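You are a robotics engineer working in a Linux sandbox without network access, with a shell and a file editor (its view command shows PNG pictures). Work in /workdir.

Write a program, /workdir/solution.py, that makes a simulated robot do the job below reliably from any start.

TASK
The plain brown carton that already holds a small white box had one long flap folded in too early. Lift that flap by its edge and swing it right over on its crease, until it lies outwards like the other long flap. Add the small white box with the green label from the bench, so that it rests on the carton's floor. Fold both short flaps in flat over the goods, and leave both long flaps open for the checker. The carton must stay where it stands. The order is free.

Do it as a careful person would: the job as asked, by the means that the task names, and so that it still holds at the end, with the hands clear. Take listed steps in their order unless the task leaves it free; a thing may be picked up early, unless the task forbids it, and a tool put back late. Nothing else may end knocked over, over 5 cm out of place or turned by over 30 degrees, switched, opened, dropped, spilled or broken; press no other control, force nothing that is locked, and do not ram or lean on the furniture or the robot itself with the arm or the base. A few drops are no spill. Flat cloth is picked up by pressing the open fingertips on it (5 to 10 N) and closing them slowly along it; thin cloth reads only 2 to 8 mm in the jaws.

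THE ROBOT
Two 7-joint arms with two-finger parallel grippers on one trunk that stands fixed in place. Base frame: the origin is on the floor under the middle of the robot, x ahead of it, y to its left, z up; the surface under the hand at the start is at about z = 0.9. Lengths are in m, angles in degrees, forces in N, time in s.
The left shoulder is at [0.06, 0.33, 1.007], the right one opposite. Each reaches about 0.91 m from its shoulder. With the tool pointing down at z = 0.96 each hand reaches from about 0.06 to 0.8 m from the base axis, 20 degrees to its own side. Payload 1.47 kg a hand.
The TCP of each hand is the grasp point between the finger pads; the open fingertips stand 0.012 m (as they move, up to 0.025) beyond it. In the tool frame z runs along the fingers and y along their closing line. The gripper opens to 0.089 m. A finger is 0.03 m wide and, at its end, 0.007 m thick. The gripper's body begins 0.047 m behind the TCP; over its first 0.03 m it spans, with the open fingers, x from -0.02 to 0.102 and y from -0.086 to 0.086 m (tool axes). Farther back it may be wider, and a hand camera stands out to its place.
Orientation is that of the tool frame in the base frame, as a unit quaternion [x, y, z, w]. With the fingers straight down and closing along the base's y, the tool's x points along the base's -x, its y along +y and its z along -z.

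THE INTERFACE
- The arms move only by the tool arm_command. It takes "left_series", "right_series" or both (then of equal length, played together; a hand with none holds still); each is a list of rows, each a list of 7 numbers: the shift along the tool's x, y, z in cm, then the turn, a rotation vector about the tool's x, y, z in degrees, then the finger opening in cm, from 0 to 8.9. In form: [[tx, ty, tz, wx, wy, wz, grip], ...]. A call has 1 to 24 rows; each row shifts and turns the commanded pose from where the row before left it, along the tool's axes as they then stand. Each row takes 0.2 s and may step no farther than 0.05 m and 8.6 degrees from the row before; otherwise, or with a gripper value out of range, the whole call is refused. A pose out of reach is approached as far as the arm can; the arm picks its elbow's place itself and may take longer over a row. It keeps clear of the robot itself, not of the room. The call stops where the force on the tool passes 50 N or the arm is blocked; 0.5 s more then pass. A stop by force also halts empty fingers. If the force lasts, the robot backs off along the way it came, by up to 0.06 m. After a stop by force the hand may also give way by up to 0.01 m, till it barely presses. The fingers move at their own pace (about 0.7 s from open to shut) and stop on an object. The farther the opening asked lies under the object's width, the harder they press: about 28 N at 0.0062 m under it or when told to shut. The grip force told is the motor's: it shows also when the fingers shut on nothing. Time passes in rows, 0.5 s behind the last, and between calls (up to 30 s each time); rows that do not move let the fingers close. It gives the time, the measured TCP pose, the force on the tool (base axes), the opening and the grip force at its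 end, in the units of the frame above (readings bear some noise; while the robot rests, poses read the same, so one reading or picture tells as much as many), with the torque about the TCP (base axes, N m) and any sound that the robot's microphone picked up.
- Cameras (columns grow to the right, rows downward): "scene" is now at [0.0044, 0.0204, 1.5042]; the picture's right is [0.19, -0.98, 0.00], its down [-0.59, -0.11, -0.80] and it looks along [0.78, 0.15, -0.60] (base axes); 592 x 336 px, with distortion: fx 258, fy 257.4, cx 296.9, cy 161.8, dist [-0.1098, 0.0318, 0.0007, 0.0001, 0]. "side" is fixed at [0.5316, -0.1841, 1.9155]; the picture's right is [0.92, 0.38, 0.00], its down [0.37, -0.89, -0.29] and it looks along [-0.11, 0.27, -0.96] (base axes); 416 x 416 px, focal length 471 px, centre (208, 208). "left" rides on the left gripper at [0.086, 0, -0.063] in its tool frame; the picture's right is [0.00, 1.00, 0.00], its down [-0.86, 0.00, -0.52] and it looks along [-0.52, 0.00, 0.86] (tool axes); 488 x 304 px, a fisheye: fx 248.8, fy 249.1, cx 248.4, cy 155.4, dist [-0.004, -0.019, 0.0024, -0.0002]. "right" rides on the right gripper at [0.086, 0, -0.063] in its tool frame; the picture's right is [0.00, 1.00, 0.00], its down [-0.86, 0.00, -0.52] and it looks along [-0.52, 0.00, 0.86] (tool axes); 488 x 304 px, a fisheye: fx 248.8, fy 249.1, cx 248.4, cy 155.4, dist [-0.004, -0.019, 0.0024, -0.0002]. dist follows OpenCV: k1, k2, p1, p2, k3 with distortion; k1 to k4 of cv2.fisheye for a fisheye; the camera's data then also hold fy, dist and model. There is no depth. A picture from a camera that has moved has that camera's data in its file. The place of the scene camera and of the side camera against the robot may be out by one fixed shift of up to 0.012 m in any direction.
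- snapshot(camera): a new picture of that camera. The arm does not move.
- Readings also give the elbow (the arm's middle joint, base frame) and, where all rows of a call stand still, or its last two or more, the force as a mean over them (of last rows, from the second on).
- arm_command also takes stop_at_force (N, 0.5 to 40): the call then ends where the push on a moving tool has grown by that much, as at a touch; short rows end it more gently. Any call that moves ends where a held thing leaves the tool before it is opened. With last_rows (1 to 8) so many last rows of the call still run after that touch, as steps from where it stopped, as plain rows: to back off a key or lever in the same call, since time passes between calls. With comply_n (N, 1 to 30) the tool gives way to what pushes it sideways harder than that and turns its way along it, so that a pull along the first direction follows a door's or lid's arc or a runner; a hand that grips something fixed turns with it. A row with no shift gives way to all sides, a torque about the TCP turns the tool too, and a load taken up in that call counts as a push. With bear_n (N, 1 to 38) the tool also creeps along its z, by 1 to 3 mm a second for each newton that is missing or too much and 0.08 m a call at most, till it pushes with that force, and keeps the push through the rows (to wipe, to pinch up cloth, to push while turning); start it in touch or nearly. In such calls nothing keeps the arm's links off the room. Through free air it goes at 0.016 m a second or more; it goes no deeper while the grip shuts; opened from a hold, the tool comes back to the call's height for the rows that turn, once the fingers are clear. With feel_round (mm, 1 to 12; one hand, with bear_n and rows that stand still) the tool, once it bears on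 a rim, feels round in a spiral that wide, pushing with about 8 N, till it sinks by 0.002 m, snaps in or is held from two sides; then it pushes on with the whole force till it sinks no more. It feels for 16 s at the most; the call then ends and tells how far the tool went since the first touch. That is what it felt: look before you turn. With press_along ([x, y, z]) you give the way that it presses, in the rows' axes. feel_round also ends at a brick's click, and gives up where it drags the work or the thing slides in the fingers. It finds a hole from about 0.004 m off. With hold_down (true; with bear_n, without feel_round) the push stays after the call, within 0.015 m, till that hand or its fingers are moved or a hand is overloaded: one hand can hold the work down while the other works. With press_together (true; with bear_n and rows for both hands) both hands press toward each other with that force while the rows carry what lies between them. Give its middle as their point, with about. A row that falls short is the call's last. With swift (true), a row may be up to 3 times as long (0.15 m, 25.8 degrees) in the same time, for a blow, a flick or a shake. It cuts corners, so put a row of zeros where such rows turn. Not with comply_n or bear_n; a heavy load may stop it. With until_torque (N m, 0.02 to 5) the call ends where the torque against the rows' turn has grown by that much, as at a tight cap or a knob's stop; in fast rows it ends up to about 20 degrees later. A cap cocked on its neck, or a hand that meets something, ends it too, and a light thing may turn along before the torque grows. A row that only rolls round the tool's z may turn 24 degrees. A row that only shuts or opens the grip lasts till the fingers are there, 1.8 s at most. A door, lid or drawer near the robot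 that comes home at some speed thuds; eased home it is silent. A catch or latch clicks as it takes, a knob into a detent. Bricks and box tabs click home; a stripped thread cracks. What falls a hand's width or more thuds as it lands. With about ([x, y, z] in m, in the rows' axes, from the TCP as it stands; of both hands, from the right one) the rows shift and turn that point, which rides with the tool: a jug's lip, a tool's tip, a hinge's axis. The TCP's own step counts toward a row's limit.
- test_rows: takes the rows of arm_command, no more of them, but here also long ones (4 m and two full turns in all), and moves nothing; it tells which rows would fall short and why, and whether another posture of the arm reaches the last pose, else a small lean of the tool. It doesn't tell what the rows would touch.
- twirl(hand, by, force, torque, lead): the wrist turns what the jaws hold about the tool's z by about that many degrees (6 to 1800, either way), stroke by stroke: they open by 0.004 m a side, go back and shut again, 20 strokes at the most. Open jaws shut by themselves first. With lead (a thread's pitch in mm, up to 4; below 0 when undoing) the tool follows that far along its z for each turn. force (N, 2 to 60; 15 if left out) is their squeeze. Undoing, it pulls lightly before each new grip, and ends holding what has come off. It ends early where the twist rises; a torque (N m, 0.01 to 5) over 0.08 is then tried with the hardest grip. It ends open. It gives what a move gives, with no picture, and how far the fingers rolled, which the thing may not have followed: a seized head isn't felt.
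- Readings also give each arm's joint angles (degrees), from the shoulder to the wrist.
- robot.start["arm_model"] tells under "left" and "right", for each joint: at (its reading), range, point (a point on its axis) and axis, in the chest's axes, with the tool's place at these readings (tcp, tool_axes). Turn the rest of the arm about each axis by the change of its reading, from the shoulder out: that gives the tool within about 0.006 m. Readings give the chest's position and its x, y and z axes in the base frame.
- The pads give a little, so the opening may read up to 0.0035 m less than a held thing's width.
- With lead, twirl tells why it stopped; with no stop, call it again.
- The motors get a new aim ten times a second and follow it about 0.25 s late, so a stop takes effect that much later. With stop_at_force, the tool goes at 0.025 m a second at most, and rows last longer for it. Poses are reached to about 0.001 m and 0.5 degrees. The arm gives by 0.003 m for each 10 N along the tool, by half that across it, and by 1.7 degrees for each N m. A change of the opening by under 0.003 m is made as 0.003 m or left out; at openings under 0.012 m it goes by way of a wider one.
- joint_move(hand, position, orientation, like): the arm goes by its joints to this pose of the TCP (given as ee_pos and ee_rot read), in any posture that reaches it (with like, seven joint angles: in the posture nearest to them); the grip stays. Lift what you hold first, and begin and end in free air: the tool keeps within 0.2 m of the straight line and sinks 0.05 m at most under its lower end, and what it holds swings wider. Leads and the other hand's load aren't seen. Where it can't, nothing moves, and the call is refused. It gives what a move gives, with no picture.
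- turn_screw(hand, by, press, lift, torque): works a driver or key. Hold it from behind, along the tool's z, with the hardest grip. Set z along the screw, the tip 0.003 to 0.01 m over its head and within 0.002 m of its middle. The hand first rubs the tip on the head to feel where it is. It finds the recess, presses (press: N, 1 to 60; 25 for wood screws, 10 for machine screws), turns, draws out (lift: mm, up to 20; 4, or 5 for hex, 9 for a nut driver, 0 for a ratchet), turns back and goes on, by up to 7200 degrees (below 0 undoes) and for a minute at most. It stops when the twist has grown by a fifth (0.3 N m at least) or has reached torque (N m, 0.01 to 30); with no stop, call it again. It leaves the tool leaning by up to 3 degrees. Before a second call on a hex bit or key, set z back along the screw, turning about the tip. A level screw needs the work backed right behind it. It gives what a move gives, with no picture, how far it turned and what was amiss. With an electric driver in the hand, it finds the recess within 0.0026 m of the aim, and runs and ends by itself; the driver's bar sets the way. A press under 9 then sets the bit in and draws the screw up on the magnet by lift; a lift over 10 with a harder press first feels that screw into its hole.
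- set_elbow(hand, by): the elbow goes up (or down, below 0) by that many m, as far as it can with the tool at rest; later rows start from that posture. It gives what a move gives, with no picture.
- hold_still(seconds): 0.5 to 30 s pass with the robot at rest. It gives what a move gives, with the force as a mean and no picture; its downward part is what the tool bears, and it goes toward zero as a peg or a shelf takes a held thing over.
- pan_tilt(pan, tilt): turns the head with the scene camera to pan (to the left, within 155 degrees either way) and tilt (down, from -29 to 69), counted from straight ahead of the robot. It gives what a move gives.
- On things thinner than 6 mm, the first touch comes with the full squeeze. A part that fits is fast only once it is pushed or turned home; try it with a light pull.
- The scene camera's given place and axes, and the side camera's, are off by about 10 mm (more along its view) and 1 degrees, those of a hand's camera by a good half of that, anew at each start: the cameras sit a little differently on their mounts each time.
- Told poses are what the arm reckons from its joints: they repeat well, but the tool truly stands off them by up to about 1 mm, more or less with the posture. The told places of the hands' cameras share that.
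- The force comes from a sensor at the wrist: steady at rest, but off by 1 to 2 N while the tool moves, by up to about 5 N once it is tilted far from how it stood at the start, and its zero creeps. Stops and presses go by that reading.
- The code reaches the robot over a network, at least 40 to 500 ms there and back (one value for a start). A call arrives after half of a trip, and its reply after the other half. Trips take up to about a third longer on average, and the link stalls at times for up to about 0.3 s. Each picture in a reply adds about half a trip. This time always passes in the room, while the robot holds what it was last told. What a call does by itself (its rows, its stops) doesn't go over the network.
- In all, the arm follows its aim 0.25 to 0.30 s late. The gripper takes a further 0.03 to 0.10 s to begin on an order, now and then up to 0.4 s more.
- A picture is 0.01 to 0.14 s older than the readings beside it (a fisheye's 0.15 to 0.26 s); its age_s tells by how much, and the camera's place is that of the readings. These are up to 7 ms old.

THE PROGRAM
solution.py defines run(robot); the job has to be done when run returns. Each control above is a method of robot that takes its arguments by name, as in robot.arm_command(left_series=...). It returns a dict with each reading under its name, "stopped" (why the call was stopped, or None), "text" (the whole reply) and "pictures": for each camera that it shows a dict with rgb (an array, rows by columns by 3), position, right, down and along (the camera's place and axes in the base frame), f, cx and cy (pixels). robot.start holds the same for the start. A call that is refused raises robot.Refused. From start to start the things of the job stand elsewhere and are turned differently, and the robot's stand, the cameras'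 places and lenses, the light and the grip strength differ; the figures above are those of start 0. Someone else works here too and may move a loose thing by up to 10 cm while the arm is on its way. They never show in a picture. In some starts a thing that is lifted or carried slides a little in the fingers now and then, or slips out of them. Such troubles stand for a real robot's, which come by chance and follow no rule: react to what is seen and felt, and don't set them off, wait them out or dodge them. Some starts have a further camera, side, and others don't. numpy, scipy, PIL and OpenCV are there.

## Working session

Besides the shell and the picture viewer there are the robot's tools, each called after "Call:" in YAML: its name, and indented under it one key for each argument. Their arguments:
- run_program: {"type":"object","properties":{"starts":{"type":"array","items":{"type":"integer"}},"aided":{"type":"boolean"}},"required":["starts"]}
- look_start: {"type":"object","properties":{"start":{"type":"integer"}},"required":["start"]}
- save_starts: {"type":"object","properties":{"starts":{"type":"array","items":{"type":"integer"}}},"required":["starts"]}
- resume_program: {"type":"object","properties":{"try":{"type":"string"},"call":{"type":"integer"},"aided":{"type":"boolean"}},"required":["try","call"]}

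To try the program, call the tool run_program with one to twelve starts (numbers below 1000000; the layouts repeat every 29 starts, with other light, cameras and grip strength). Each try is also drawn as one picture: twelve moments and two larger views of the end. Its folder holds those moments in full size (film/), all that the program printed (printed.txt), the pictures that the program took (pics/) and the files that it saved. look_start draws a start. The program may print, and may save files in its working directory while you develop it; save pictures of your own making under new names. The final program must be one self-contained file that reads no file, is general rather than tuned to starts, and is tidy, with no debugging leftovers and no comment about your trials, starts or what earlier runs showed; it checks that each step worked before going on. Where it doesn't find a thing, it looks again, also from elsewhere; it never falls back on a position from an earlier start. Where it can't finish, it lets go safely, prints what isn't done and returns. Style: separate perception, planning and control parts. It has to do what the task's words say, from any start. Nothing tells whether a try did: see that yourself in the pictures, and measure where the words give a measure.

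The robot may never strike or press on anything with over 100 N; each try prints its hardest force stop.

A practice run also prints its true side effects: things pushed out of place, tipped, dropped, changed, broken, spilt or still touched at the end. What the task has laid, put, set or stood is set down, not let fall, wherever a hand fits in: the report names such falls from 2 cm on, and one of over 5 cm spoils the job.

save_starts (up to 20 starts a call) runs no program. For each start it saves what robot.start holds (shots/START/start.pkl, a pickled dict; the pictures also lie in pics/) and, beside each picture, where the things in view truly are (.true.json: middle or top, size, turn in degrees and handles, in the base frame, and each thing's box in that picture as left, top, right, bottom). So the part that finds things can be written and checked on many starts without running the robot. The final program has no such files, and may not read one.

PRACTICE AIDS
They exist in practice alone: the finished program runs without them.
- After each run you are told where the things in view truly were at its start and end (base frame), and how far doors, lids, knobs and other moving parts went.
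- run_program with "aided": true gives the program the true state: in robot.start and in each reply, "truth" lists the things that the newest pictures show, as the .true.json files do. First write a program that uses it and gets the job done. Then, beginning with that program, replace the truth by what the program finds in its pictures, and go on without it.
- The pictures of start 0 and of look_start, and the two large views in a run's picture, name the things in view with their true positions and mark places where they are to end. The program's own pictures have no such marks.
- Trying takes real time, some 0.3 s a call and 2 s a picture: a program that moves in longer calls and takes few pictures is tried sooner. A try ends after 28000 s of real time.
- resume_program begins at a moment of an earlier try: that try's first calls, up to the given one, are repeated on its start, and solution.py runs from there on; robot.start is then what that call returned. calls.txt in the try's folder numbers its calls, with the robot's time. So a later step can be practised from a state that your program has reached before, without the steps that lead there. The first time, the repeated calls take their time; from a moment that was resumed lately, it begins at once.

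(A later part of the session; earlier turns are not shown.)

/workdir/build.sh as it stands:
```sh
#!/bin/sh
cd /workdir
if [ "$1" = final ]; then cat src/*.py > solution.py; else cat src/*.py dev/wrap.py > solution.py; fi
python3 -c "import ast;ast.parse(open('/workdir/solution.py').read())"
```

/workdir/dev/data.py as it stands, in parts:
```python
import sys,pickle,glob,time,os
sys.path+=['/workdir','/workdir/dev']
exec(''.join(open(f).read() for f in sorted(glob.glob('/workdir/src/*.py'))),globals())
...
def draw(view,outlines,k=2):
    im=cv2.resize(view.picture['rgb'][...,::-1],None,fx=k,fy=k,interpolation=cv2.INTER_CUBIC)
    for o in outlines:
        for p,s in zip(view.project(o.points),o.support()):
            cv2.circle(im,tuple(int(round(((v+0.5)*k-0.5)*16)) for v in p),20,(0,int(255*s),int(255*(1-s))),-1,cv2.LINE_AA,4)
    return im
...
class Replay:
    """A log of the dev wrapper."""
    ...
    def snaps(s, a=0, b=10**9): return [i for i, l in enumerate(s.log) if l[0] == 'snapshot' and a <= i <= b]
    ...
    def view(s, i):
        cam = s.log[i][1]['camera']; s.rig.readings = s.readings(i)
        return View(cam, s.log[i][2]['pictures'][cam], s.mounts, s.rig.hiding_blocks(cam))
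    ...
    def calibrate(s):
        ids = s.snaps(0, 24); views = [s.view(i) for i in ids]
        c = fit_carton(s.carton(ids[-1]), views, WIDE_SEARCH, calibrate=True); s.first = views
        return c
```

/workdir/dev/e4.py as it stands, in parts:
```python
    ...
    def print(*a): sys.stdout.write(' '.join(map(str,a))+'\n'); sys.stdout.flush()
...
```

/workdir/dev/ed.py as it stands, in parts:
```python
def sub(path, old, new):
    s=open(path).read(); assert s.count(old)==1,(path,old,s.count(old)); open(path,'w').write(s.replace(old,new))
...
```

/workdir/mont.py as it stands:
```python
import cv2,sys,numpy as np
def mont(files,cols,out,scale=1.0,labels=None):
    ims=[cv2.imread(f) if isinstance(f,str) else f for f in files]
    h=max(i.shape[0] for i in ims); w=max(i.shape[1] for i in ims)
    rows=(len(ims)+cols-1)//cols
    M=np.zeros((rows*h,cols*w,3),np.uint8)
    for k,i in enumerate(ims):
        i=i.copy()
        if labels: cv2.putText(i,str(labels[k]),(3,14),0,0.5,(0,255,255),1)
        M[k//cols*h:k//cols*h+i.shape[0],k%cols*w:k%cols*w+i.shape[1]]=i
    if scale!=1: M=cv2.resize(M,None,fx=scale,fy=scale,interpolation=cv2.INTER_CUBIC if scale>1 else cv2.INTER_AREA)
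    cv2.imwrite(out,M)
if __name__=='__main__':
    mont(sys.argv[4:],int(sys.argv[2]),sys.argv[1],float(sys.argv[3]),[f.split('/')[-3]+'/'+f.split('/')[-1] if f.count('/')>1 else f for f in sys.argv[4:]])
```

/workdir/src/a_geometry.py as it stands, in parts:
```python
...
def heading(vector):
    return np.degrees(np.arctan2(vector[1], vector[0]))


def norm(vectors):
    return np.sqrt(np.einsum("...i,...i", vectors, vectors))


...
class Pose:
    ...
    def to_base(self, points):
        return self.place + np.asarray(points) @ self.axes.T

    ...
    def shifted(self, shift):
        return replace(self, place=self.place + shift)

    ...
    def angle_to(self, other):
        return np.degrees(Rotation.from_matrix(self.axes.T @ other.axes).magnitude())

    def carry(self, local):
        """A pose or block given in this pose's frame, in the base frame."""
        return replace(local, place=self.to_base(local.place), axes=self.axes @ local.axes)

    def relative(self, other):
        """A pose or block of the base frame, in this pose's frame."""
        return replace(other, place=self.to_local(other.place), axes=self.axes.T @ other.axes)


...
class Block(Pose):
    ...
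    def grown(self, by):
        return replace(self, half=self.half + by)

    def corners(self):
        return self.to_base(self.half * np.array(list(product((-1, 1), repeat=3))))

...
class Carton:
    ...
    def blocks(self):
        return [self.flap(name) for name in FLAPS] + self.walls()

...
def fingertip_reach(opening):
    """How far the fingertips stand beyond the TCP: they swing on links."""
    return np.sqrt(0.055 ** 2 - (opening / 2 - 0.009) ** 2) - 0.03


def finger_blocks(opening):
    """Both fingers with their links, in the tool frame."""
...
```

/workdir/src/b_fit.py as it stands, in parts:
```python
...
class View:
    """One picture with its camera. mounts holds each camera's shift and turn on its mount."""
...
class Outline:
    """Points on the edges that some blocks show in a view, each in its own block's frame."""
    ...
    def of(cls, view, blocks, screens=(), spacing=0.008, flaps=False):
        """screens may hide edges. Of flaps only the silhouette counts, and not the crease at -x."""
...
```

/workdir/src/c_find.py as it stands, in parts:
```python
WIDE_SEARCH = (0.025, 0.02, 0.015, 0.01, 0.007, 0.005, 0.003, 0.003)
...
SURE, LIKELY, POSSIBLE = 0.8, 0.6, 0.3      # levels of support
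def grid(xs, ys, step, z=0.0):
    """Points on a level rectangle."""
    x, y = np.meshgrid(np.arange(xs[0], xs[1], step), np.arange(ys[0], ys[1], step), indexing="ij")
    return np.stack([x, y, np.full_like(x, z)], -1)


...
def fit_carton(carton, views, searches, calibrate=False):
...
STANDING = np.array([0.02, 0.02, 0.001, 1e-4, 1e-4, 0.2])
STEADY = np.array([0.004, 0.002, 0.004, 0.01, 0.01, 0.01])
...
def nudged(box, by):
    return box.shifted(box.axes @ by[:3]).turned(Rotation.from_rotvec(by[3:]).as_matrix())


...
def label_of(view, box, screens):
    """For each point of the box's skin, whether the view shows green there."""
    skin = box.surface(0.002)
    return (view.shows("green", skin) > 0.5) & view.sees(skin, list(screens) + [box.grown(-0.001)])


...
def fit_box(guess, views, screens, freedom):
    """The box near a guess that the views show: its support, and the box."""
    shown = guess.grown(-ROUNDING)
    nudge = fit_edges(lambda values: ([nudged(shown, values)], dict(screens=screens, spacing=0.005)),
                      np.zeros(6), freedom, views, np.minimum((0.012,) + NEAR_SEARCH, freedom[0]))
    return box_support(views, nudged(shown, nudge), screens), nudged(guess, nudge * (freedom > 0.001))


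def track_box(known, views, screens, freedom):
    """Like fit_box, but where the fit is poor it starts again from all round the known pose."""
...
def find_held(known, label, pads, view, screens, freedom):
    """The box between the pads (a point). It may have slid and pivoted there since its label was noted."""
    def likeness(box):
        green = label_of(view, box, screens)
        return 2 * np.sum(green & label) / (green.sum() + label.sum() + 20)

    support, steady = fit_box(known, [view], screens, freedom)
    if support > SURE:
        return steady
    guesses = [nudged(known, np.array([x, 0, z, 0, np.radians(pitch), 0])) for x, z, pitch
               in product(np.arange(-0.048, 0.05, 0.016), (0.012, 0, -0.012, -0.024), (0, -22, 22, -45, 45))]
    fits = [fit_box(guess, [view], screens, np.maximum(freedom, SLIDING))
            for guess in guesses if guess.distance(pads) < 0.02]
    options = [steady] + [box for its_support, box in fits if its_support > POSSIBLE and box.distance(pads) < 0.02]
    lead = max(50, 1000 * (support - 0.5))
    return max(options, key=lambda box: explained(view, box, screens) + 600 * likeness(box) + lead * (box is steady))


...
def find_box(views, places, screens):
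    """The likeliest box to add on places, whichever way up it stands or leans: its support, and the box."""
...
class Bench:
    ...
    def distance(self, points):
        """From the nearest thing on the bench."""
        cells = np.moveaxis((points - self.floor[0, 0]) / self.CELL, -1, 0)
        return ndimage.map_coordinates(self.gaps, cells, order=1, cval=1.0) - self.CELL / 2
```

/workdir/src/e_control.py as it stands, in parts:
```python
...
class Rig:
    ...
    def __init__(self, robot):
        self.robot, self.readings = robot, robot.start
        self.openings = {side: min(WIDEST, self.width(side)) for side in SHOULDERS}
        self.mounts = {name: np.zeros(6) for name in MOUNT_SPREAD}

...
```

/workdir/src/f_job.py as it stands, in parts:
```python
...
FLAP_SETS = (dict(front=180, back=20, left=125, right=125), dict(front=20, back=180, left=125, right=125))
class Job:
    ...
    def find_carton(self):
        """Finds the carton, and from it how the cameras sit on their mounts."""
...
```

View /workdir/v/a.png

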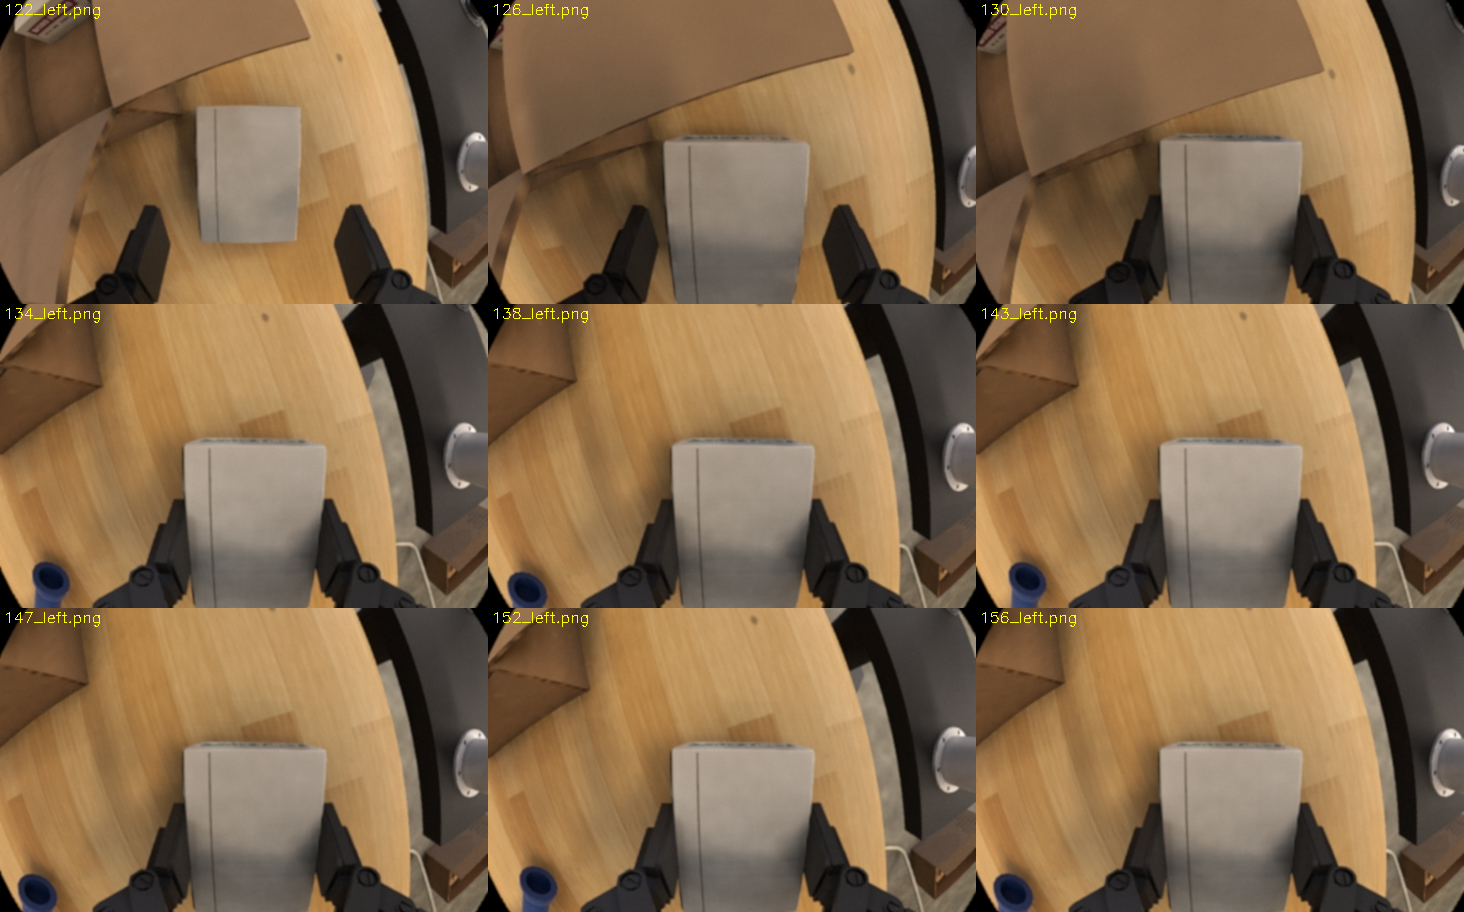

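```bash
cd /workdir && cp solution.py dev/final_v1.py && rm -rf src_bak4 && cp -r src src_bak4 && ./build.sh && cat dev/tb.sh
```

```text
#!/bin/sh
grep "plan_move\|plan_right\|STOP\|!! [pctf]\|find_box ->\|====\|Traceback\|Error" /workdir/runs/$1/out.txt | sed -e 's/ tilt0//g; s/([0-9.]*s)//; s/stopped in row/row/; s/the force on the tool changed by as mu[c]*/force/; s/  */ /g; s/Box(//g; s/find_held ->/H/; s/, \[P(.*//; s/ -> / /' | cut -c1-210
```

Call:
run_program:
  starts: [138]
  aided: true

```text
start 138: the program ran to its end; ended at 272 s after 138 calls; force stops 0; side effects: none; picture: runs/023_start138/film.png
truly, at the start (base frame, m): order box long back flap middle [0.676, -0.03, 1.023], turned to 21.6 degrees (shut 0.0, open 190.0); box of cable clips middle [0.499, 0.203, 0.925], turned 76.0 degrees; order box inside top [0.63, -0.03, 0.904], turned -90.0 degrees; order box short left flap middle [0.63, 0.111, 1.036], turned to 125.0 degrees (shut 0.0, open 190.0); order box short right flap middle [0.63, -0.171, 1.036], turned to 125.0 degrees (shut 0.0, open 190.0); order box long front flap middle [0.507, -0.03, 1.007], turned to 180.5 degrees (shut 0.0, open 190.0); box of wood screws middle [0.63, -0.09, 0.934], turned -90.0 degrees; order box middle [0.63, -0.03, 0.953], turned -90.0 degrees
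truly, at the end (base frame, m): order box long back flap middle [0.753, -0.03, 1.008], turned to 179.9 degrees (shut 0.0, open 190.0); box of cable clips middle [0.633, 0.024, 0.929], turned -135.0 degrees; order box inside top [0.63, -0.03, 0.904], turned -90.0 degrees; order box short left flap middle [0.63, 0.048, 1.003], turned to -0.0 degrees (shut 0.0, open 190.0); order box short right flap middle [0.63, -0.108, 1.003], turned to 0.3 degrees (shut 0.0, open 190.0); order box long front flap middle [0.507, -0.03, 1.007], turned to 181.0 degrees (shut 0.0, open 190.0); staple gun lever middle [0.648, 0.506, 1.032], turned to -0.0 degrees (shut 0.0, open 22.0); staple gun magazine slider middle [0.629, 0.384, 0.916], slid to 0.0 (shut 0.0, open 0.09)
truly, parts that move: order box long back flap turns from 0 (shut) to 190 (open) degrees: 21.6 at the start, 21.6 to 179.9 on the way, 179.9 at the end; order box short left flap turns from 0 (shut) to 190 (open) degrees: 125 at the start, -0 to 125.1 on the way, -0 at the end; order box short right flap turns from 0 (shut) to 190 (open) degrees: 125 at the start, 0.3 to 125.1 on the way, 0.3 at the end; order box long front flap turns from 0 (shut) to 190 (open) degrees: 180.5 at the start, 180.5 to 181 on the way, 181 at the end; staple gun lever turns from 0 (shut) to 22 (open) degrees: -0 at the start, -0 to -0 on the way, -0 at the end; staple gun magazine slider slides from 0 (shut) to 90 (open) mm: 0 at the start, 0 to 0 on the way, 0 at the end; tape gun tape roll turns from 0 (shut) to 360 (open) degrees: 0.1 at the start, 0.1 to 0.1 on the way, 0.1 at the end; tape gun pressure roller turns from 0 (shut) to 360 (open) degrees: -0 at the start, -0 to -0 on the way, -0 at the end
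Done.
```

```bash
cd /workdir && cat runs/022_start138/pics/126_left.json; echo; cat runs/023_start138/pics/000_left.json; echo; cat runs/022_start138/pics/000_left.json; echo; grep -n "find_held\|track_box\|plan_move\|fit_carton" runs/023_start138/out.txt | cut -c1-260
```

```text
{"position": [0.4904, 0.1012, 1.0445], "right": [-0.9472, 0.3208, -0.0029], "down": [0.3181, 0.9403, 0.1211], "along": [0.0417, 0.1137, -0.9926], "f": 248.8, "cx": 248.4, "cy": 155.4, "fy": 249.1, "dist": [-0.004, -0.019, 0.0024, -0.0002], "model": "fisheye", "age_s": 0.176}
{"position": [0.2793, 0.1414, 1.3144], "right": [0.0003, 1.0, -0.0017], "down": [0.856, 0.0007, 0.5169], "along": [0.5169, -0.0016, -0.856], "f": 248.8, "cx": 248.4, "cy": 155.4, "fy": 249.1, "dist": [-0.004, -0.019, 0.0024, -0.0002], "model": "fisheye", "age_s": 0.206}
{"position": [0.2793, 0.1414, 1.3144], "right": [0.0003, 1.0, -0.0017], "down": [0.856, 0.0007, 0.5169], "along": [0.5169, -0.0016, -0.856], "f": 248.8, "cx": 248.4, "cy": 155.4, "fy": 249.1, "dist": [-0.004, -0.019, 0.0024, -0.0002], "model": "fisheye", "age_s": 0.206}
8:fit_carton Carton([0.6288, -0.0307] -0.0 [181.7, 21.0, 124.6, 124.9])
14:    fit_carton Carton([0.6291, -0.0309] -0.0 [182.1, 180.4, 125.1, 124.5])
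16:    fit_carton Carton([0.6291, -0.0309] -0.0 [182.1, 180.4, 125.1, 124.5])
18:    fit_carton Carton([0.6291, -0.0309] -0.0 [182.1, 180.4, 125.1, 124.5])
28:#59 plan_move -> Move(left Grip([-0.0102, -0.0, 0.0166] z[-0.41, 0.0, -0.91] o0.089 c2.0) P([0.498, 0.2, 0.944] y76 z[-0.1, -0.39, -0.91]) relay=None) (8.4s)
30:  #63 track_box -> [0.986, Box([0.496, 0.2045, 0.925] y76 tilt0 h50)] (0.1s)  TRUE [0.499, 0.203, 0.925] y76.0 tilt0
31:  #66 track_box -> [0.994, Box([0.4958, 0.2043, 0.925] y76 tilt0 h50)] (0.1s)  TRUE [0.499, 0.203, 0.925] y76.0 tilt0
32:  #69 track_box -> [0.945, Box([0.496, 0.2046, 0.925] y75 tilt0 h50)] (0.1s)  TRUE [0.499, 0.203, 0.925] y76.0 tilt0
34:  #73 find_held -> Box([0.4923, 0.2062, 0.9324] y75 tilt0 h50) (0.1s)  TRUE [0.495, 0.204, 0.935] y75.0 tilt1
36:  #76 find_held -> Box([0.4986, 0.1985, 0.956] y81 tilt1 h50) (0.1s)  TRUE [0.502, 0.197, 0.958] y82.0 tilt1
37:  #79 find_held -> Box([0.516, 0.173, 1.1237] y103 tilt0 h50) (0.0s)  TRUE [0.519, 0.172, 1.126] y103.0 tilt1
38:  #82 find_held -> Box([0.5413, 0.1393, 1.1244] y130 tilt1 h50) (0.0s)  TRUE [0.544, 0.14, 1.126] y130.0 tilt1
39:  #85 find_held -> Box([0.5681, 0.1058, 1.1245] y157 tilt1 h50) (0.1s)  TRUE [0.569, 0.108, 1.126] y157.0 tilt1
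40:  #88 find_held -> Box([0.5944, 0.0728, 1.1244] y-176 tilt0 h50) (0.0s)  TRUE [0.594, 0.075, 1.126] y-176.0 tilt1
41:  #91 find_held -> Box([0.614, 0.0481, 1.1002] y-155 tilt1 h50) (0.1s)  TRUE [0.613, 0.05, 1.102] y-155.0 tilt0
42:  #94 find_held -> Box([0.6353, 0.0242, 1.0647] y-135 tilt1 h50) (0.1s)  TRUE [0.633, 0.026, 1.067] y-135.0 tilt1
45:  #99 find_held -> Box([0.6349, 0.0225, 0.9277] y-135 tilt0 h50) (0.1s)  TRUE [0.633, 0.024, 0.93] y-135.0 tilt1
57:    fit_carton Carton([0.629, -0.0308] -0.1 [182.3, 180.6, -0.3, -0.9])
59:    fit_carton Carton([0.629, -0.0308] -0.1 [182.3, 180.6, -0.3, -0.9])
61:    fit_carton Carton([0.629, -0.0308] -0.1 [182.3, 180.6, -0.3, -0.9])
```

```bash
cd /workdir && cat > dev/t50.py <<'E'
import sys; sys.path.append('/workdir/dev')
from data import *
R=Replay('023_start138'); c=R.calibrate()
c=replace(c,angles={**c.angles,'back':180.4})
i=R.snaps(60,70)[0]; v=R.view(i); camtool=R.tool(i,'left').relative(v.told)
print(R.mounts)
def load(n,w,op):
    d=json.load(open(f'/workdir/runs/022_start138/pics/{n:03d}_left.json')); d['rgb']=cv2.imread(f'/workdir/runs/022_start138/pics/{n:03d}_left.png')[...,::-1].copy()
    told=Pose(np.array(d['position']),np.column_stack([d['right'],d['down'],d['along']]))
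    tool=told.carry(camtool.relative(Pose(np.zeros(3),np.eye(3))))
    gap=w+0.013*(w>op+0.005)
    return View('left',d,R.mounts,[tool.carry(b).grown(0.004) for b in finger_blocks(gap)]),tool
def s(b): return '%s y%.0f tilt%.1f low %.4f'%(b.place.round(4),heading(b.axes[:,0]),np.degrees(np.arccos(min(1,abs(b.axes[2,2])))),b.corners()[:,2].min())
scr=c.blocks()
v,t=load(119,.0887,.089)
sup,box=find_box([v,load(122,.0887,.089)[0]],grid((0.35,0.65),(0.0,0.3),0.008,0.9).reshape(-1,3),scr); print(sup,s(box))
for n in (119,122,126):
    v,t=load(n,.0887,.089); sup,box=track_box(box,[v],scr,STANDING); print(n,sup,s(box),t.place,t.axes[:,2])
label=label_of(v,box,scr); held=t.relative(box); print(held.place,held.axes[2])
pads=np.array([0,0,fingertip_reach(0.065)-0.01])
ims=[]
for n in [130,134,138,143,147,152,156,161,165,170,174,179,183,188,192]:
    v,t=load(n,0.063,0.053)
    sup0,st=fit_box(t.carry(held),[v],scr,STEADY)
    box=find_held(t.carry(held),label,t.to_base(pads),v,scr,STEADY); held=t.relative(box)
    print(n,'%.2f'%sup0,s(box),held.place,t.place)
    if n in(130,134,138,147): ims.append(draw(v,[Outline.of(v,[box],scr,0.003)]))
mont(ims,2,'/workdir/v/a.png',0.75)
E
timeout 500 python3 -u dev/t50.py
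```

```text
{'scene': array([ 0.012, -0.025,  0.047, -0.035,  0.008,  0.025]), 'left': array([-0.001, -0.001, -0.01 , -0.008,  0.015, -0.001]), 'right': array([-0.005, -0.005, -0.003,  0.001, -0.001,  0.003])}
0.9711935450414898 [0.507 0.148 0.925] y71 tilt0.0 low 0.9000
119 0.9844572928940726 [0.508 0.148 0.925] y71 tilt0.0 low 0.9000 [0.525 0.191 1.061] [-0.133 -0.388 -0.912]
122 0.986241094772911 [0.507 0.149 0.925] y71 tilt0.0 low 0.9000 [0.515 0.167 0.998] [-0.131 -0.385 -0.914]
126 0.9184202219093509 [0.507 0.148 0.925] y70 tilt0.0 low 0.9000 [0.508 0.15  0.952] [-0.129 -0.387 -0.913]
[-0.009  0.     0.026] [-0.408 -0.009 -0.913]
130 0.92 [0.503 0.147 0.931] y70 tilt0.0 low 0.9062 [-0.01   0.003  0.029] [0.507 0.148 0.962]
134 0.93 [0.457 0.214 0.947] y70 tilt0.0 low 0.9212 [-0.01   0.003  0.029] [0.461 0.215 0.977]
138 0.93 [0.459 0.214 0.922] y70 tilt0.0 low 0.8969 [-0.01   0.003  0.029] [0.463 0.215 0.953]
143 0.93 [0.458 0.213 0.945] y70 tilt0.0 low 0.9194 [-0.01   0.003  0.029] [0.462 0.215 0.975]
147 0.94 [0.458 0.214 0.922] y71 tilt0.0 low 0.8968 [-0.01   0.003  0.029] [0.462 0.215 0.953]
152 0.93 [0.458 0.214 0.945] y70 tilt0.0 low 0.9193 [-0.01   0.003  0.029] [0.462 0.215 0.976]
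156 0.95 [0.459 0.215 0.923] y71 tilt0.0 low 0.8969 [-0.01   0.003  0.029] [0.463 0.216 0.953]
161 0.94 [0.458 0.214 0.946] y70 tilt0.0 low 0.9197 [-0.01   0.003  0.029] [0.462 0.215 0.976]
165 0.94 [0.458 0.214 0.923] y71 tilt0.0 low 0.8971 [-0.01   0.003  0.029] [0.462 0.215 0.953]
170 0.94 [0.457 0.214 0.945] y71 tilt0.0 low 0.9187 [-0.01   0.003  0.029] [0.461 0.215 0.975]
174 0.95 [0.458 0.215 0.923] y71 tilt0.0 low 0.8970 [-0.01   0.003  0.029] [0.462 0.216 0.953]
179 0.94 [0.458 0.214 0.946] y70 tilt0.0 low 0.9203 [-0.01   0.003  0.029] [0.462 0.215 0.977]
183 0.95 [0.458 0.214 0.923] y71 tilt0.0 low 0.8969 [-0.01   0.003  0.029] [0.462 0.216 0.953]
188 0.94 [0.458 0.215 0.946] y71 tilt0.0 low 0.9193 [-0.01   0.003  0.029] [0.462 0.216 0.976]
192 0.94 [0.458 0.214 0.922] y71 tilt0.0 low 0.8970 [-0.01   0.003  0.029] [0.461 0.216 0.953]
```

```bash
cd /workdir && python3 - <<'E'
s=open('dev/t50.py').read()
s=s.replace("R=Replay('023_start138'); c=R.calibrate()","""R=Replay('023_start138')
ids=R.snaps(0,29); print(ids); views=[R.view(i) for i in ids]
for v,n in zip(views,['009_scene','010_left','011_right','018_left','021_left','031_right','034_right']):
    d=json.load(open(f'/workdir/runs/022_start138/pics/{n}.json')); d['rgb']=cv2.imread(f'/workdir/runs/022_start138/pics/{n}.png')[...,::-1].copy()
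    v.__init__(v.name,d,R.mounts,v.robot_blocks)
sup,c=find_carton(views[:3],FLAP_SETS); c=fit_carton(c,views,WIDE_SEARCH,calibrate=True); print(c)""")
open('dev/t50.py','w').write(s)
E
timeout 500 python3 -u dev/t50.py
```

```text
[8, 9, 10, 15, 18, 25, 28]
Carton(place=array([ 0.629, -0.031,  0.9  ]), yaw=np.float64(-0.017842063124013777), angles={'front': np.float64(181.75587783074033), 'back': np.float64(20.9279188735061), 'left': np.float64(124.74704725468558), 'right': np.float64(125.04877755190114)})
{'scene': array([ 0.012, -0.027,  0.044, -0.038,  0.008,  0.023]), 'left': array([-0.001, -0.001, -0.01 , -0.008,  0.015, -0.002]), 'right': array([-0.004, -0.002, -0.006,  0.005, -0.005,  0.001])}
0.9687406518778683 [0.507 0.148 0.925] y71 tilt0.0 low 0.9000
119 0.9829668400611954 [0.507 0.148 0.925] y71 tilt0.0 low 0.9000 [0.525 0.191 1.061] [-0.133 -0.388 -0.912]
122 0.9863498290343825 [0.507 0.149 0.925] y71 tilt0.0 low 0.9000 [0.515 0.167 0.998] [-0.131 -0.385 -0.914]
126 0.9187017109705823 [0.507 0.148 0.925] y70 tilt0.0 low 0.9000 [0.508 0.15  0.952] [-0.129 -0.387 -0.913]
[-0.009  0.001  0.026] [-0.408 -0.008 -0.913]
130 0.91 [0.502 0.147 0.932] y70 tilt0.0 low 0.9066 [-0.01   0.004  0.028] [0.507 0.148 0.962]
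134 0.93 [0.457 0.214 0.947] y70 tilt0.0 low 0.9216 [-0.01   0.004  0.029] [0.461 0.215 0.977]
138 0.94 [0.458 0.214 0.923] y70 tilt0.0 low 0.8974 [-0.01   0.004  0.028] [0.463 0.215 0.953]
143 0.93 [0.458 0.213 0.945] y70 tilt0.0 low 0.9198 [-0.01   0.004  0.029] [0.462 0.215 0.975]
147 0.94 [0.458 0.214 0.923] y71 tilt0.0 low 0.8972 [-0.01   0.004  0.029] [0.462 0.215 0.953]
152 0.93 [0.457 0.214 0.946] y70 tilt0.0 low 0.9198 [-0.01   0.004  0.029] [0.462 0.215 0.976]
156 0.95 [0.458 0.215 0.923] y71 tilt0.0 low 0.8973 [-0.01   0.004  0.028] [0.463 0.216 0.953]
161 0.95 [0.457 0.214 0.946] y71 tilt0.0 low 0.9202 [-0.01   0.004  0.029] [0.462 0.215 0.976]
165 0.94 [0.458 0.213 0.923] y71 tilt0.0 low 0.8975 [-0.01   0.004  0.028] [0.462 0.215 0.953]
170 0.94 [0.457 0.214 0.945] y71 tilt0.0 low 0.9191 [-0.01   0.004  0.029] [0.461 0.215 0.975]
174 0.95 [0.458 0.214 0.923] y71 tilt0.0 low 0.8975 [-0.01   0.004  0.028] [0.462 0.216 0.953]
179 0.94 [0.457 0.214 0.947] y71 tilt0.0 low 0.9207 [-0.01   0.004  0.029] [0.462 0.215 0.977]
183 0.95 [0.457 0.214 0.923] y71 tilt0.0 low 0.8974 [-0.01   0.004  0.028] [0.462 0.216 0.953]
188 0.94 [0.457 0.215 0.946] y71 tilt0.0 low 0.9198 [-0.01   0.004  0.029] [0.462 0.216 0.976]
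192 0.94 [0.457 0.214 0.923] y71 tilt0.0 low 0.8975 [-0.01   0.004  0.028] [0.461 0.216 0.953]
```

```bash
cd /workdir && python3 - <<'E'
s=open('dev/t50.py').read()
s=s[:s.index("ims=[]")]+'''
ims=[]
held0=held
for w in (0.0615,0.063,0.0645):
  for dy in (0.0005,0,-0.0005,-0.001,-0.0015,-0.002,-0.003):
    held=held0.shifted(np.array([0,dy,0])); out=[]
    for n in [130,134,138]:
        v,t=load(n,w,0.053)
        sup0,st=fit_box(t.carry(held),[v],scr,STEADY)
        box=find_held(t.carry(held),label,t.to_base(pads),v,scr,STEADY); held=t.relative(box)
        out.append('%.2f %s low %.4f'%(sup0,held.place,box.corners()[:,2].min()))
    print(w,dy,*out)
    if sup0<SURE and len(ims)<4: ims.append(draw(v,[Outline.of(v,[box],scr,0.003)]))
if ims: mont(ims,2,'/workdir/v/a.png',0.75)
'''
open('dev/t51.py','w').write(s)
E
timeout 550 python3 -u dev/t51.py | tail -22
```

```text
[-0.009  0.001  0.026] [-0.408 -0.008 -0.913]
0.0615 0.0005 0.91 [-0.01   0.004  0.028] low 0.9066 0.93 [-0.01   0.004  0.029] low 0.9216 0.93 [-0.01   0.004  0.028] low 0.8973
0.0615 0 0.91 [-0.01   0.004  0.028] low 0.9066 0.93 [-0.01   0.004  0.029] low 0.9216 0.93 [-0.01   0.004  0.028] low 0.8973
0.0615 -0.0005 0.77 [-0.006  0.001  0.021] low 0.9150 0.72 [-0.005  0.001  0.02 ] low 0.9311 0.78 [-0.005  0.001  0.02 ] low 0.9069
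0.0615 -0.001 0.77 [-0.006  0.001  0.021] low 0.9150 0.72 [-0.005  0.001  0.02 ] low 0.9312 0.78 [-0.005  0.001  0.02 ] low 0.9069
0.0615 -0.0015 0.77 [-0.006  0.001  0.021] low 0.9151 0.72 [-0.005  0.001  0.02 ] low 0.9311 0.78 [-0.005  0.001  0.02 ] low 0.9069
0.0615 -0.002 0.77 [-0.006  0.     0.021] low 0.9151 0.72 [-0.005  0.001  0.02 ] low 0.9311 0.78 [-0.005  0.001  0.02 ] low 0.9069
0.0615 -0.003 0.77 [-0.006  0.     0.021] low 0.9152 0.72 [-0.005  0.001  0.02 ] low 0.9312 0.78 [-0.005  0.     0.02 ] low 0.9069
0.063 0.0005 0.91 [-0.01   0.004  0.028] low 0.9066 0.93 [-0.01   0.004  0.029] low 0.9216 0.94 [-0.01   0.004  0.028] low 0.8974
0.063 0 0.91 [-0.01   0.004  0.028] low 0.9066 0.93 [-0.01   0.004  0.029] low 0.9216 0.94 [-0.01   0.004  0.028] low 0.8974
0.063 -0.0005 0.77 [-0.006  0.001  0.021] low 0.9150 0.72 [-0.005  0.001  0.02 ] low 0.9311 0.78 [-0.005  0.001  0.02 ] low 0.9069
0.063 -0.001 0.77 [-0.006  0.001  0.021] low 0.9150 0.72 [-0.005  0.001  0.02 ] low 0.9312 0.78 [-0.005  0.001  0.02 ] low 0.9069
0.063 -0.0015 0.77 [-0.006  0.001  0.021] low 0.9151 0.72 [-0.005  0.001  0.02 ] low 0.9311 0.78 [-0.005  0.001  0.02 ] low 0.9069
0.063 -0.002 0.77 [-0.006  0.     0.021] low 0.9152 0.72 [-0.005  0.001  0.02 ] low 0.9312 0.78 [-0.005  0.     0.02 ] low 0.9069
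0.063 -0.003 0.77 [-0.006  0.     0.021] low 0.9153 0.72 [-0.005  0.001  0.02 ] low 0.9312 0.78 [-0.005  0.     0.02 ] low 0.9069
0.0645 0.0005 0.91 [-0.01   0.004  0.028] low 0.9066 0.93 [-0.01   0.004  0.029] low 0.9216 0.94 [-0.01   0.004  0.028] low 0.8974
0.0645 0 0.91 [-0.01   0.004  0.028] low 0.9066 0.93 [-0.01   0.004  0.029] low 0.9216 0.94 [-0.01   0.004  0.028] low 0.8974
0.0645 -0.0005 0.77 [-0.006  0.001  0.021] low 0.9150 0.72 [-0.005  0.001  0.02 ] low 0.9311 0.78 [-0.005  0.001  0.02 ] low 0.9069
0.0645 -0.001 0.77 [-0.006  0.001  0.021] low 0.9150 0.72 [-0.005  0.001  0.02 ] low 0.9312 0.78 [-0.005  0.001  0.02 ] low 0.9069
0.0645 -0.0015 0.77 [-0.006  0.001  0.021] low 0.9151 0.72 [-0.005  0.001  0.02 ] low 0.9311 0.78 [-0.005  0.001  0.02 ] low 0.9069
0.0645 -0.002 0.77 [-0.006  0.     0.021] low 0.9152 0.72 [-0.005  0.001  0.02 ] low 0.9312 0.78 [-0.005  0.     0.02 ] low 0.9069
0.0645 -0.003 0.77 [-0.006  0.     0.021] low 0.9152 0.72 [-0.005  0.001  0.02 ] low 0.9312 0.78 [-0.005  0.001  0.02 ] low 0.9069
```

View /workdir/v/a.png

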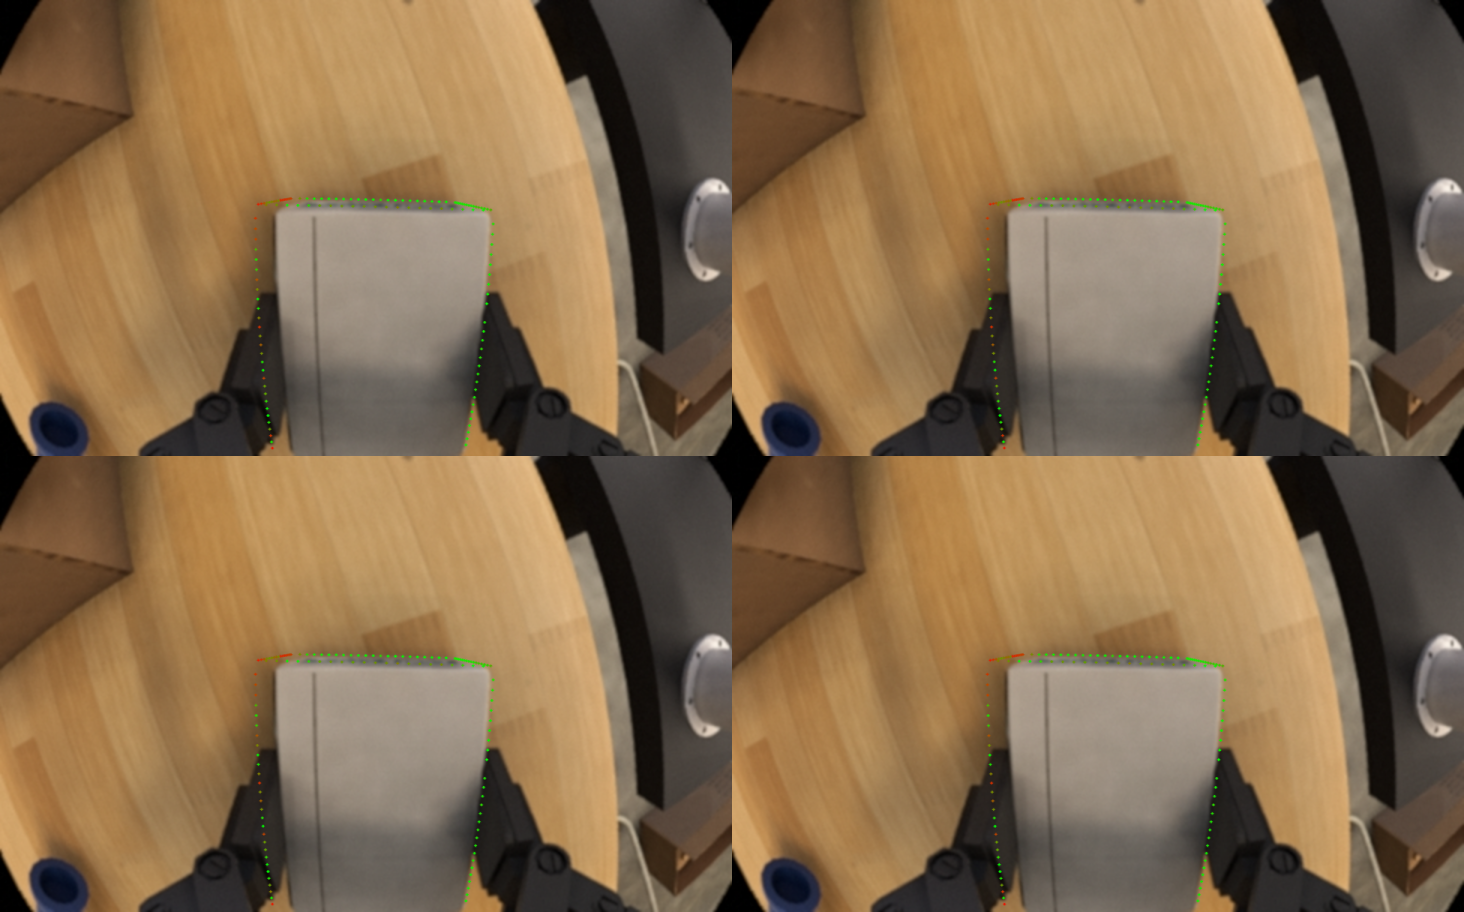

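```bash
cd /workdir && ls dev | tr '\n' ' '; grep -l "find_held" dev/t*.py | tr '\n' ' '; ls runs | tr '\n' ' ' | tail -c 2500
```

```text
both.sh brief.sh cal.pkl cam.py data.py e1.py e2.py e3.py e4.py ed.py final_v1.py held2.pkl lib0.py mkheld.py show.sh showlog.py t1.py t10.py t11.py t12.py t13.py t14.py t2.py t20.py t21.py t22.py t23.py t24.py t25.py t26.py t27.py t28.py t3.py t30.py t31.py t32.py t33.py t34.py t35.py t36.py t37.py t4.py t40.py t41.py t42.py t43.py t44.py t45.py t46.py t47.py t48.py t5.py t50.py t51.py t6.py t7.py t8.py t9.py tb.sh topple.py wrap.py dev/t25.py dev/t27.py dev/t33.py dev/t34.py dev/t50.py dev/t51.py 003_start0 004_start0 005_start0 006_start1 006_start10 006_start15 006_start2 006_start22 006_start27 006_start3 006_start4 006_start5 006_start6 006_start7 006_start9 007_start0 008_start0 008_start10 008_start22 008_start4 008_start5 008_start9 009_start0 009_start1 009_start10 009_start2 009_start22 009_start3 010_start10 010_start11 010_start12 010_start6 010_start7 010_start8 011_start7 012_start13 012_start14 012_start15 012_start16 012_start17 012_start7 013_start47 013_start48 013_start49 013_start50 013_start52 014_start47 014_start53 014_start54 014_start55 014_start56 014_start57 015_start0 015_start11 016_start0 016_start11 017_start0 017_start11 018_start0 018_start12 019_start116 019_start117 019_start118 019_start119 019_start120 019_start121 019_start122 019_start123 020_start124 020_start125 020_start126 020_start127 020_start128 020_start129 021_start130 021_start131 021_start132 021_start133 021_start134 021_start135 021_start136 021_start137 022_start138 022_start139 022_start140 022_start141 022_start142 022_start143 022_start144 023_start138 
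```

```bash
cd /workdir && cat dev/t34.py; cat dev/mkheld.py; nproc
```

```text
from data import *
H=pickle.load(open('/workdir/dev/held2.pkl','rb')); mode=sys.argv[1]; rng=np.random.default_rng(0)
V=lambda h:View(h['name'],h['pic'],h['mounts'],h['blocks'])
part=int(sys.argv[2]); errs=[]; low=0
for h in H[part::2] if mode=='same' else H[part::4]:
    h['blocks']=[h['tool'].carry(k).grown(0.004) for k in finger_blocks(0.064+0.013)]+[k for k in h['blocks'] if k.half[0]>0.05]
    v=V(h); b=h['box']; tool=h['tool']; scr=h['carton'].blocks(); r=h['ref']
    if abs(b.axes[:,1]@tool.axes[:,1])<0.95 or b.distance(tool.place)>0.01: continue
    pads=tool.to_base((0,0,fingertip_reach(0.065)-0.01))
    if mode=='same':
        known=b; s,st=fit_box(b,[v],scr,STEADY)
        if s>0.86: continue
        globals()['SURE']=0.86
        low+=1
    else:
        for _ in range(50):
            big=rng.random()<0.4
            n=np.array([rng.uniform(-1,1)*(0.04 if big else 0.012),0,rng.uniform(-0.003,0.015),0,np.radians(rng.uniform(-1,1)*(40 if big else 12)),0])
            known=nudged(b,n)
            if known.distance(pads)<0.0: break
    label=label_of(V(r),fit_box(r['box'],[V(r)],scr,STANDING)[1],scr)
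    r=find_held(known,label,pads,v,scr,STEADY); e=(norm(r.place-b.place),r.angle_to(b)); errs.append(e)
    lk=lambda x:(lambda g:2*np.sum(g&label)/(g.sum()+label.sum()+20))(label_of(v,x,scr)); t=fit_box(b,[v],scr,STEADY)[1]
    if e[0]>0.005 or e[1]>4: print(h['run'],h['i'],'err %.4f %.1f'%e,'prior %.4f %.1f'%(norm(known.place-b.place),known.angle_to(b)),'expl %.0f %.0f'%(explained(v,t,scr),explained(v,r,scr)),'like %.2f %.2f'%(lk(t),lk(r)),'sup %.2f'%box_support([v],r.grown(-ROUNDING),scr))
print(mode,len(errs),'of',len(H)//2,np.percentile(errs,[50,90,100],axis=0).round(4).tolist())
from data import *
import re
out=[]
if os.path.exists('/workdir/dev/held2.pkl'): out=pickle.load(open('/workdir/dev/held2.pkl','rb'))
done={o['run'] for o in out}
for d in sorted(glob.glob('/workdir/runs/'+sys.argv[1])):
    run=d.split('/')[-1]
    if run in done or not os.path.exists(d+'/log.pkl'): continue
    R=None; ref=None
    def rec(i):
        v=R.view(i); return dict(run=run,i=i,name=v.name,pic=v.picture,mounts=dict(R.mounts),blocks=v.robot_blocks,tool=R.tool(i,v.name),box=R.box(i),carton=R.carton(i))
    for l in open(d+'/out.txt'):
        m=re.search(r'#(\d+) track_box',l)
        if m: ref=int(m.group(1)); refrec=None
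        m=re.search(r'#(\d+) find_held.*tilt[0-2](\.0)?$',l.strip())
        if m:
            if R is None: R=Replay(run); R.calibrate()
            refrec=refrec or rec(ref)
            out.append(dict(rec(int(m.group(1))),ref=refrec))
pickle.dump(out,open('/workdir/dev/held2.pkl','wb')); print(len(out))
2
```

```bash
cd /workdir && cat > dev/t52.py <<'E'
from data import *
H=pickle.load(open('/workdir/dev/held2.pkl','rb')); mode=sys.argv[1]; part=int(sys.argv[2]); step=int(sys.argv[3]); rng=np.random.default_rng(0)
old={}; exec(''.join(open(f).read() for f in sorted(glob.glob('/workdir/src_bak4/*.py'))),old)
V=lambda h:View(h['name'],h['pic'],h['mounts'],h['blocks'])
errs={'old':[],'new':[]}
for h in H[part::step]:
    h['blocks']=[h['tool'].carry(k).grown(0.004) for k in finger_blocks(0.064+0.013)]+[k for k in h['blocks'] if k.half[0]>0.05]
    v=V(h); b=h['box']; tool=h['tool']; scr=h['carton'].blocks(); r=h['ref']
    if abs(b.axes[:,1]@tool.axes[:,1])<0.95 or b.distance(tool.place)>0.01: continue
    pads=tool.to_base((0,0,fingertip_reach(0.065)-0.01))
    t=fit_box(b,[v],scr,STEADY)[1]
    if mode=='same': known=t
    elif mode=='side': known=nudged(t,np.array([rng.uniform(-.002,.002),rng.choice([-1,1])*rng.uniform(.002,.005),rng.uniform(-.002,.002),0,0,0]))
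    else:
        for _ in range(50):
            big=rng.random()<0.4
            known=nudged(t,np.array([rng.uniform(-1,1)*(0.04 if big else 0.012),0,rng.uniform(-0.003,0.015),0,np.radians(rng.uniform(-1,1)*(40 if big else 12)),0]))
            if known.distance(pads)<0.0: break
    label=label_of(V(r),fit_box(r['box'],[V(r)],scr,STANDING)[1],scr)
    for k,f in (('old',old['find_held']),('new',find_held)):
        r=f(known,label,pads,v,scr,STEADY); errs[k].append((norm(r.place-b.place),r.angle_to(b)))
    if max(errs['old'][-1][0],errs['new'][-1][0])>0.005: print(h['run'],h['i'],'old %.4f %.1f new %.4f %.1f'%(*errs['old'][-1],*errs['new'][-1]))
for k in errs: print(mode,k,len(errs[k]),np.percentile(errs[k],[50,90,100],axis=0).round(4).tolist())
E
python3 - <<'E'
exec(open('/workdir/dev/ed.py').read())
sub(C,'''    support, steady = fit_box(known, [view], screens, freedom)
    if support > SURE:
        return steady
''','''    pushed = [known.shifted(by * known.axes[:, 1]) for by in (0, -0.003, 0.003)]      # by the closing fingers
    support, steady = max((fit_box(guess, [view], screens, freedom) for guess in pushed), key=lambda pair: pair[0])
    if support > SURE:
        return steady
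''')
E
cat dev/ed.py; diff src_bak4/c_find.py src/c_find.py
(timeout 560 python3 -u dev/t52.py side 0 2 > v/side.txt 2>&1 &  timeout 560 python3 -u dev/t52.py same 0 1 > v/same.txt 2>&1; wait); tail -25 v/side.txt; tail -12 v/same.txt
```

```text
def sub(path, old, new):
    s=open(path).read(); assert s.count(old)==1,(path,old,s.count(old)); open(path,'w').write(s.replace(old,new))
def between(path, a, b, new):
    s=open(path).read(); assert s.count(a)==1,(a,s.count(a)); i=s.index(a); j=s.index(b,i+1) if b else len(s); open(path,'w').write(s[:i]+new+s[j:])
A,B,C,D,E,F=['/workdir/src/'+n for n in ('a_geometry.py','b_fit.py','c_find.py','d_plan.py','e_control.py','f_job.py')]
157c157,158
<     support, steady = fit_box(known, [view], screens, freedom)
---
>     pushed = [known.shifted(by * known.axes[:, 1]) for by in (0, -0.003, 0.003)]      # by the closing fingers
>     support, steady = max((fit_box(guess, [view], screens, freedom) for guess in pushed), key=lambda pair: pair[0])
side old 143 [[0.0022, 0.4973], [0.003, 0.9379], [0.0046, 5.3099]]
side new 143 [[0.0022, 0.4874], [0.003, 0.9233], [0.0046, 1.6495]]
same old 284 [[0.0022, 0.4543], [0.0031, 0.883], [0.0045, 2.0673]]
same new 284 [[0.0022, 0.4584], [0.0031, 0.8874], [0.0046, 2.0797]]
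```

```bash
cd /workdir && (timeout 570 python3 -u dev/t52.py slid 0 5 > v/slid.txt 2>&1 &  sed -i 's/for w in (0.0615,0.063,0.0645)/for w in (0.063,)/; s/for dy in .*/for dy in (0.002,0,-0.001,-0.002,-0.003,-0.004):/' dev/t51.py; timeout 500 python3 -u dev/t51.py | tail -6; timeout 400 python3 -u dev/t52.py slid 2 7 > v/slid2.txt 2>&1;  wait); tail -15 v/slid.txt; tail -15 v/slid2.txt
```

```text
0.063 0.002 0.91 [-0.01   0.004  0.028] low 0.9066 0.92 [-0.01   0.004  0.029] low 0.9216 0.94 [-0.01   0.004  0.028] low 0.8974
0.063 0 0.91 [-0.01   0.004  0.028] low 0.9066 0.92 [-0.01   0.004  0.029] low 0.9216 0.94 [-0.01   0.004  0.028] low 0.8974
0.063 -0.001 0.77 [-0.01   0.004  0.028] low 0.9066 0.92 [-0.01   0.004  0.029] low 0.9216 0.94 [-0.01   0.004  0.028] low 0.8974
0.063 -0.002 0.77 [-0.01   0.004  0.028] low 0.9066 0.93 [-0.01   0.004  0.029] low 0.9216 0.94 [-0.01   0.004  0.028] low 0.8973
0.063 -0.003 0.77 [-0.01   0.004  0.028] low 0.9066 0.93 [-0.01   0.004  0.029] low 0.9217 0.94 [-0.01   0.004  0.028] low 0.8973
0.063 -0.004 0.77 [-0.006  0.001  0.021] low 0.9150 0.72 [-0.01   0.004  0.028] low 0.9221 0.93 [-0.01   0.004  0.028] low 0.8975
slid old 57 [[0.0022, 0.6684], [0.0031, 1.6416], [0.0042, 3.6949]]
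slid new 57 [[0.0022, 0.6656], [0.0031, 1.6475], [0.0039, 3.6949]]
013_start49 76 old 0.0107 18.4 new 0.0107 18.4
slid old 40 [[0.0023, 0.8338], [0.0034, 1.6845], [0.0107, 18.4115]]
slid new 40 [[0.0023, 0.8338], [0.0034, 1.6845], [0.0107, 18.4115]]
```

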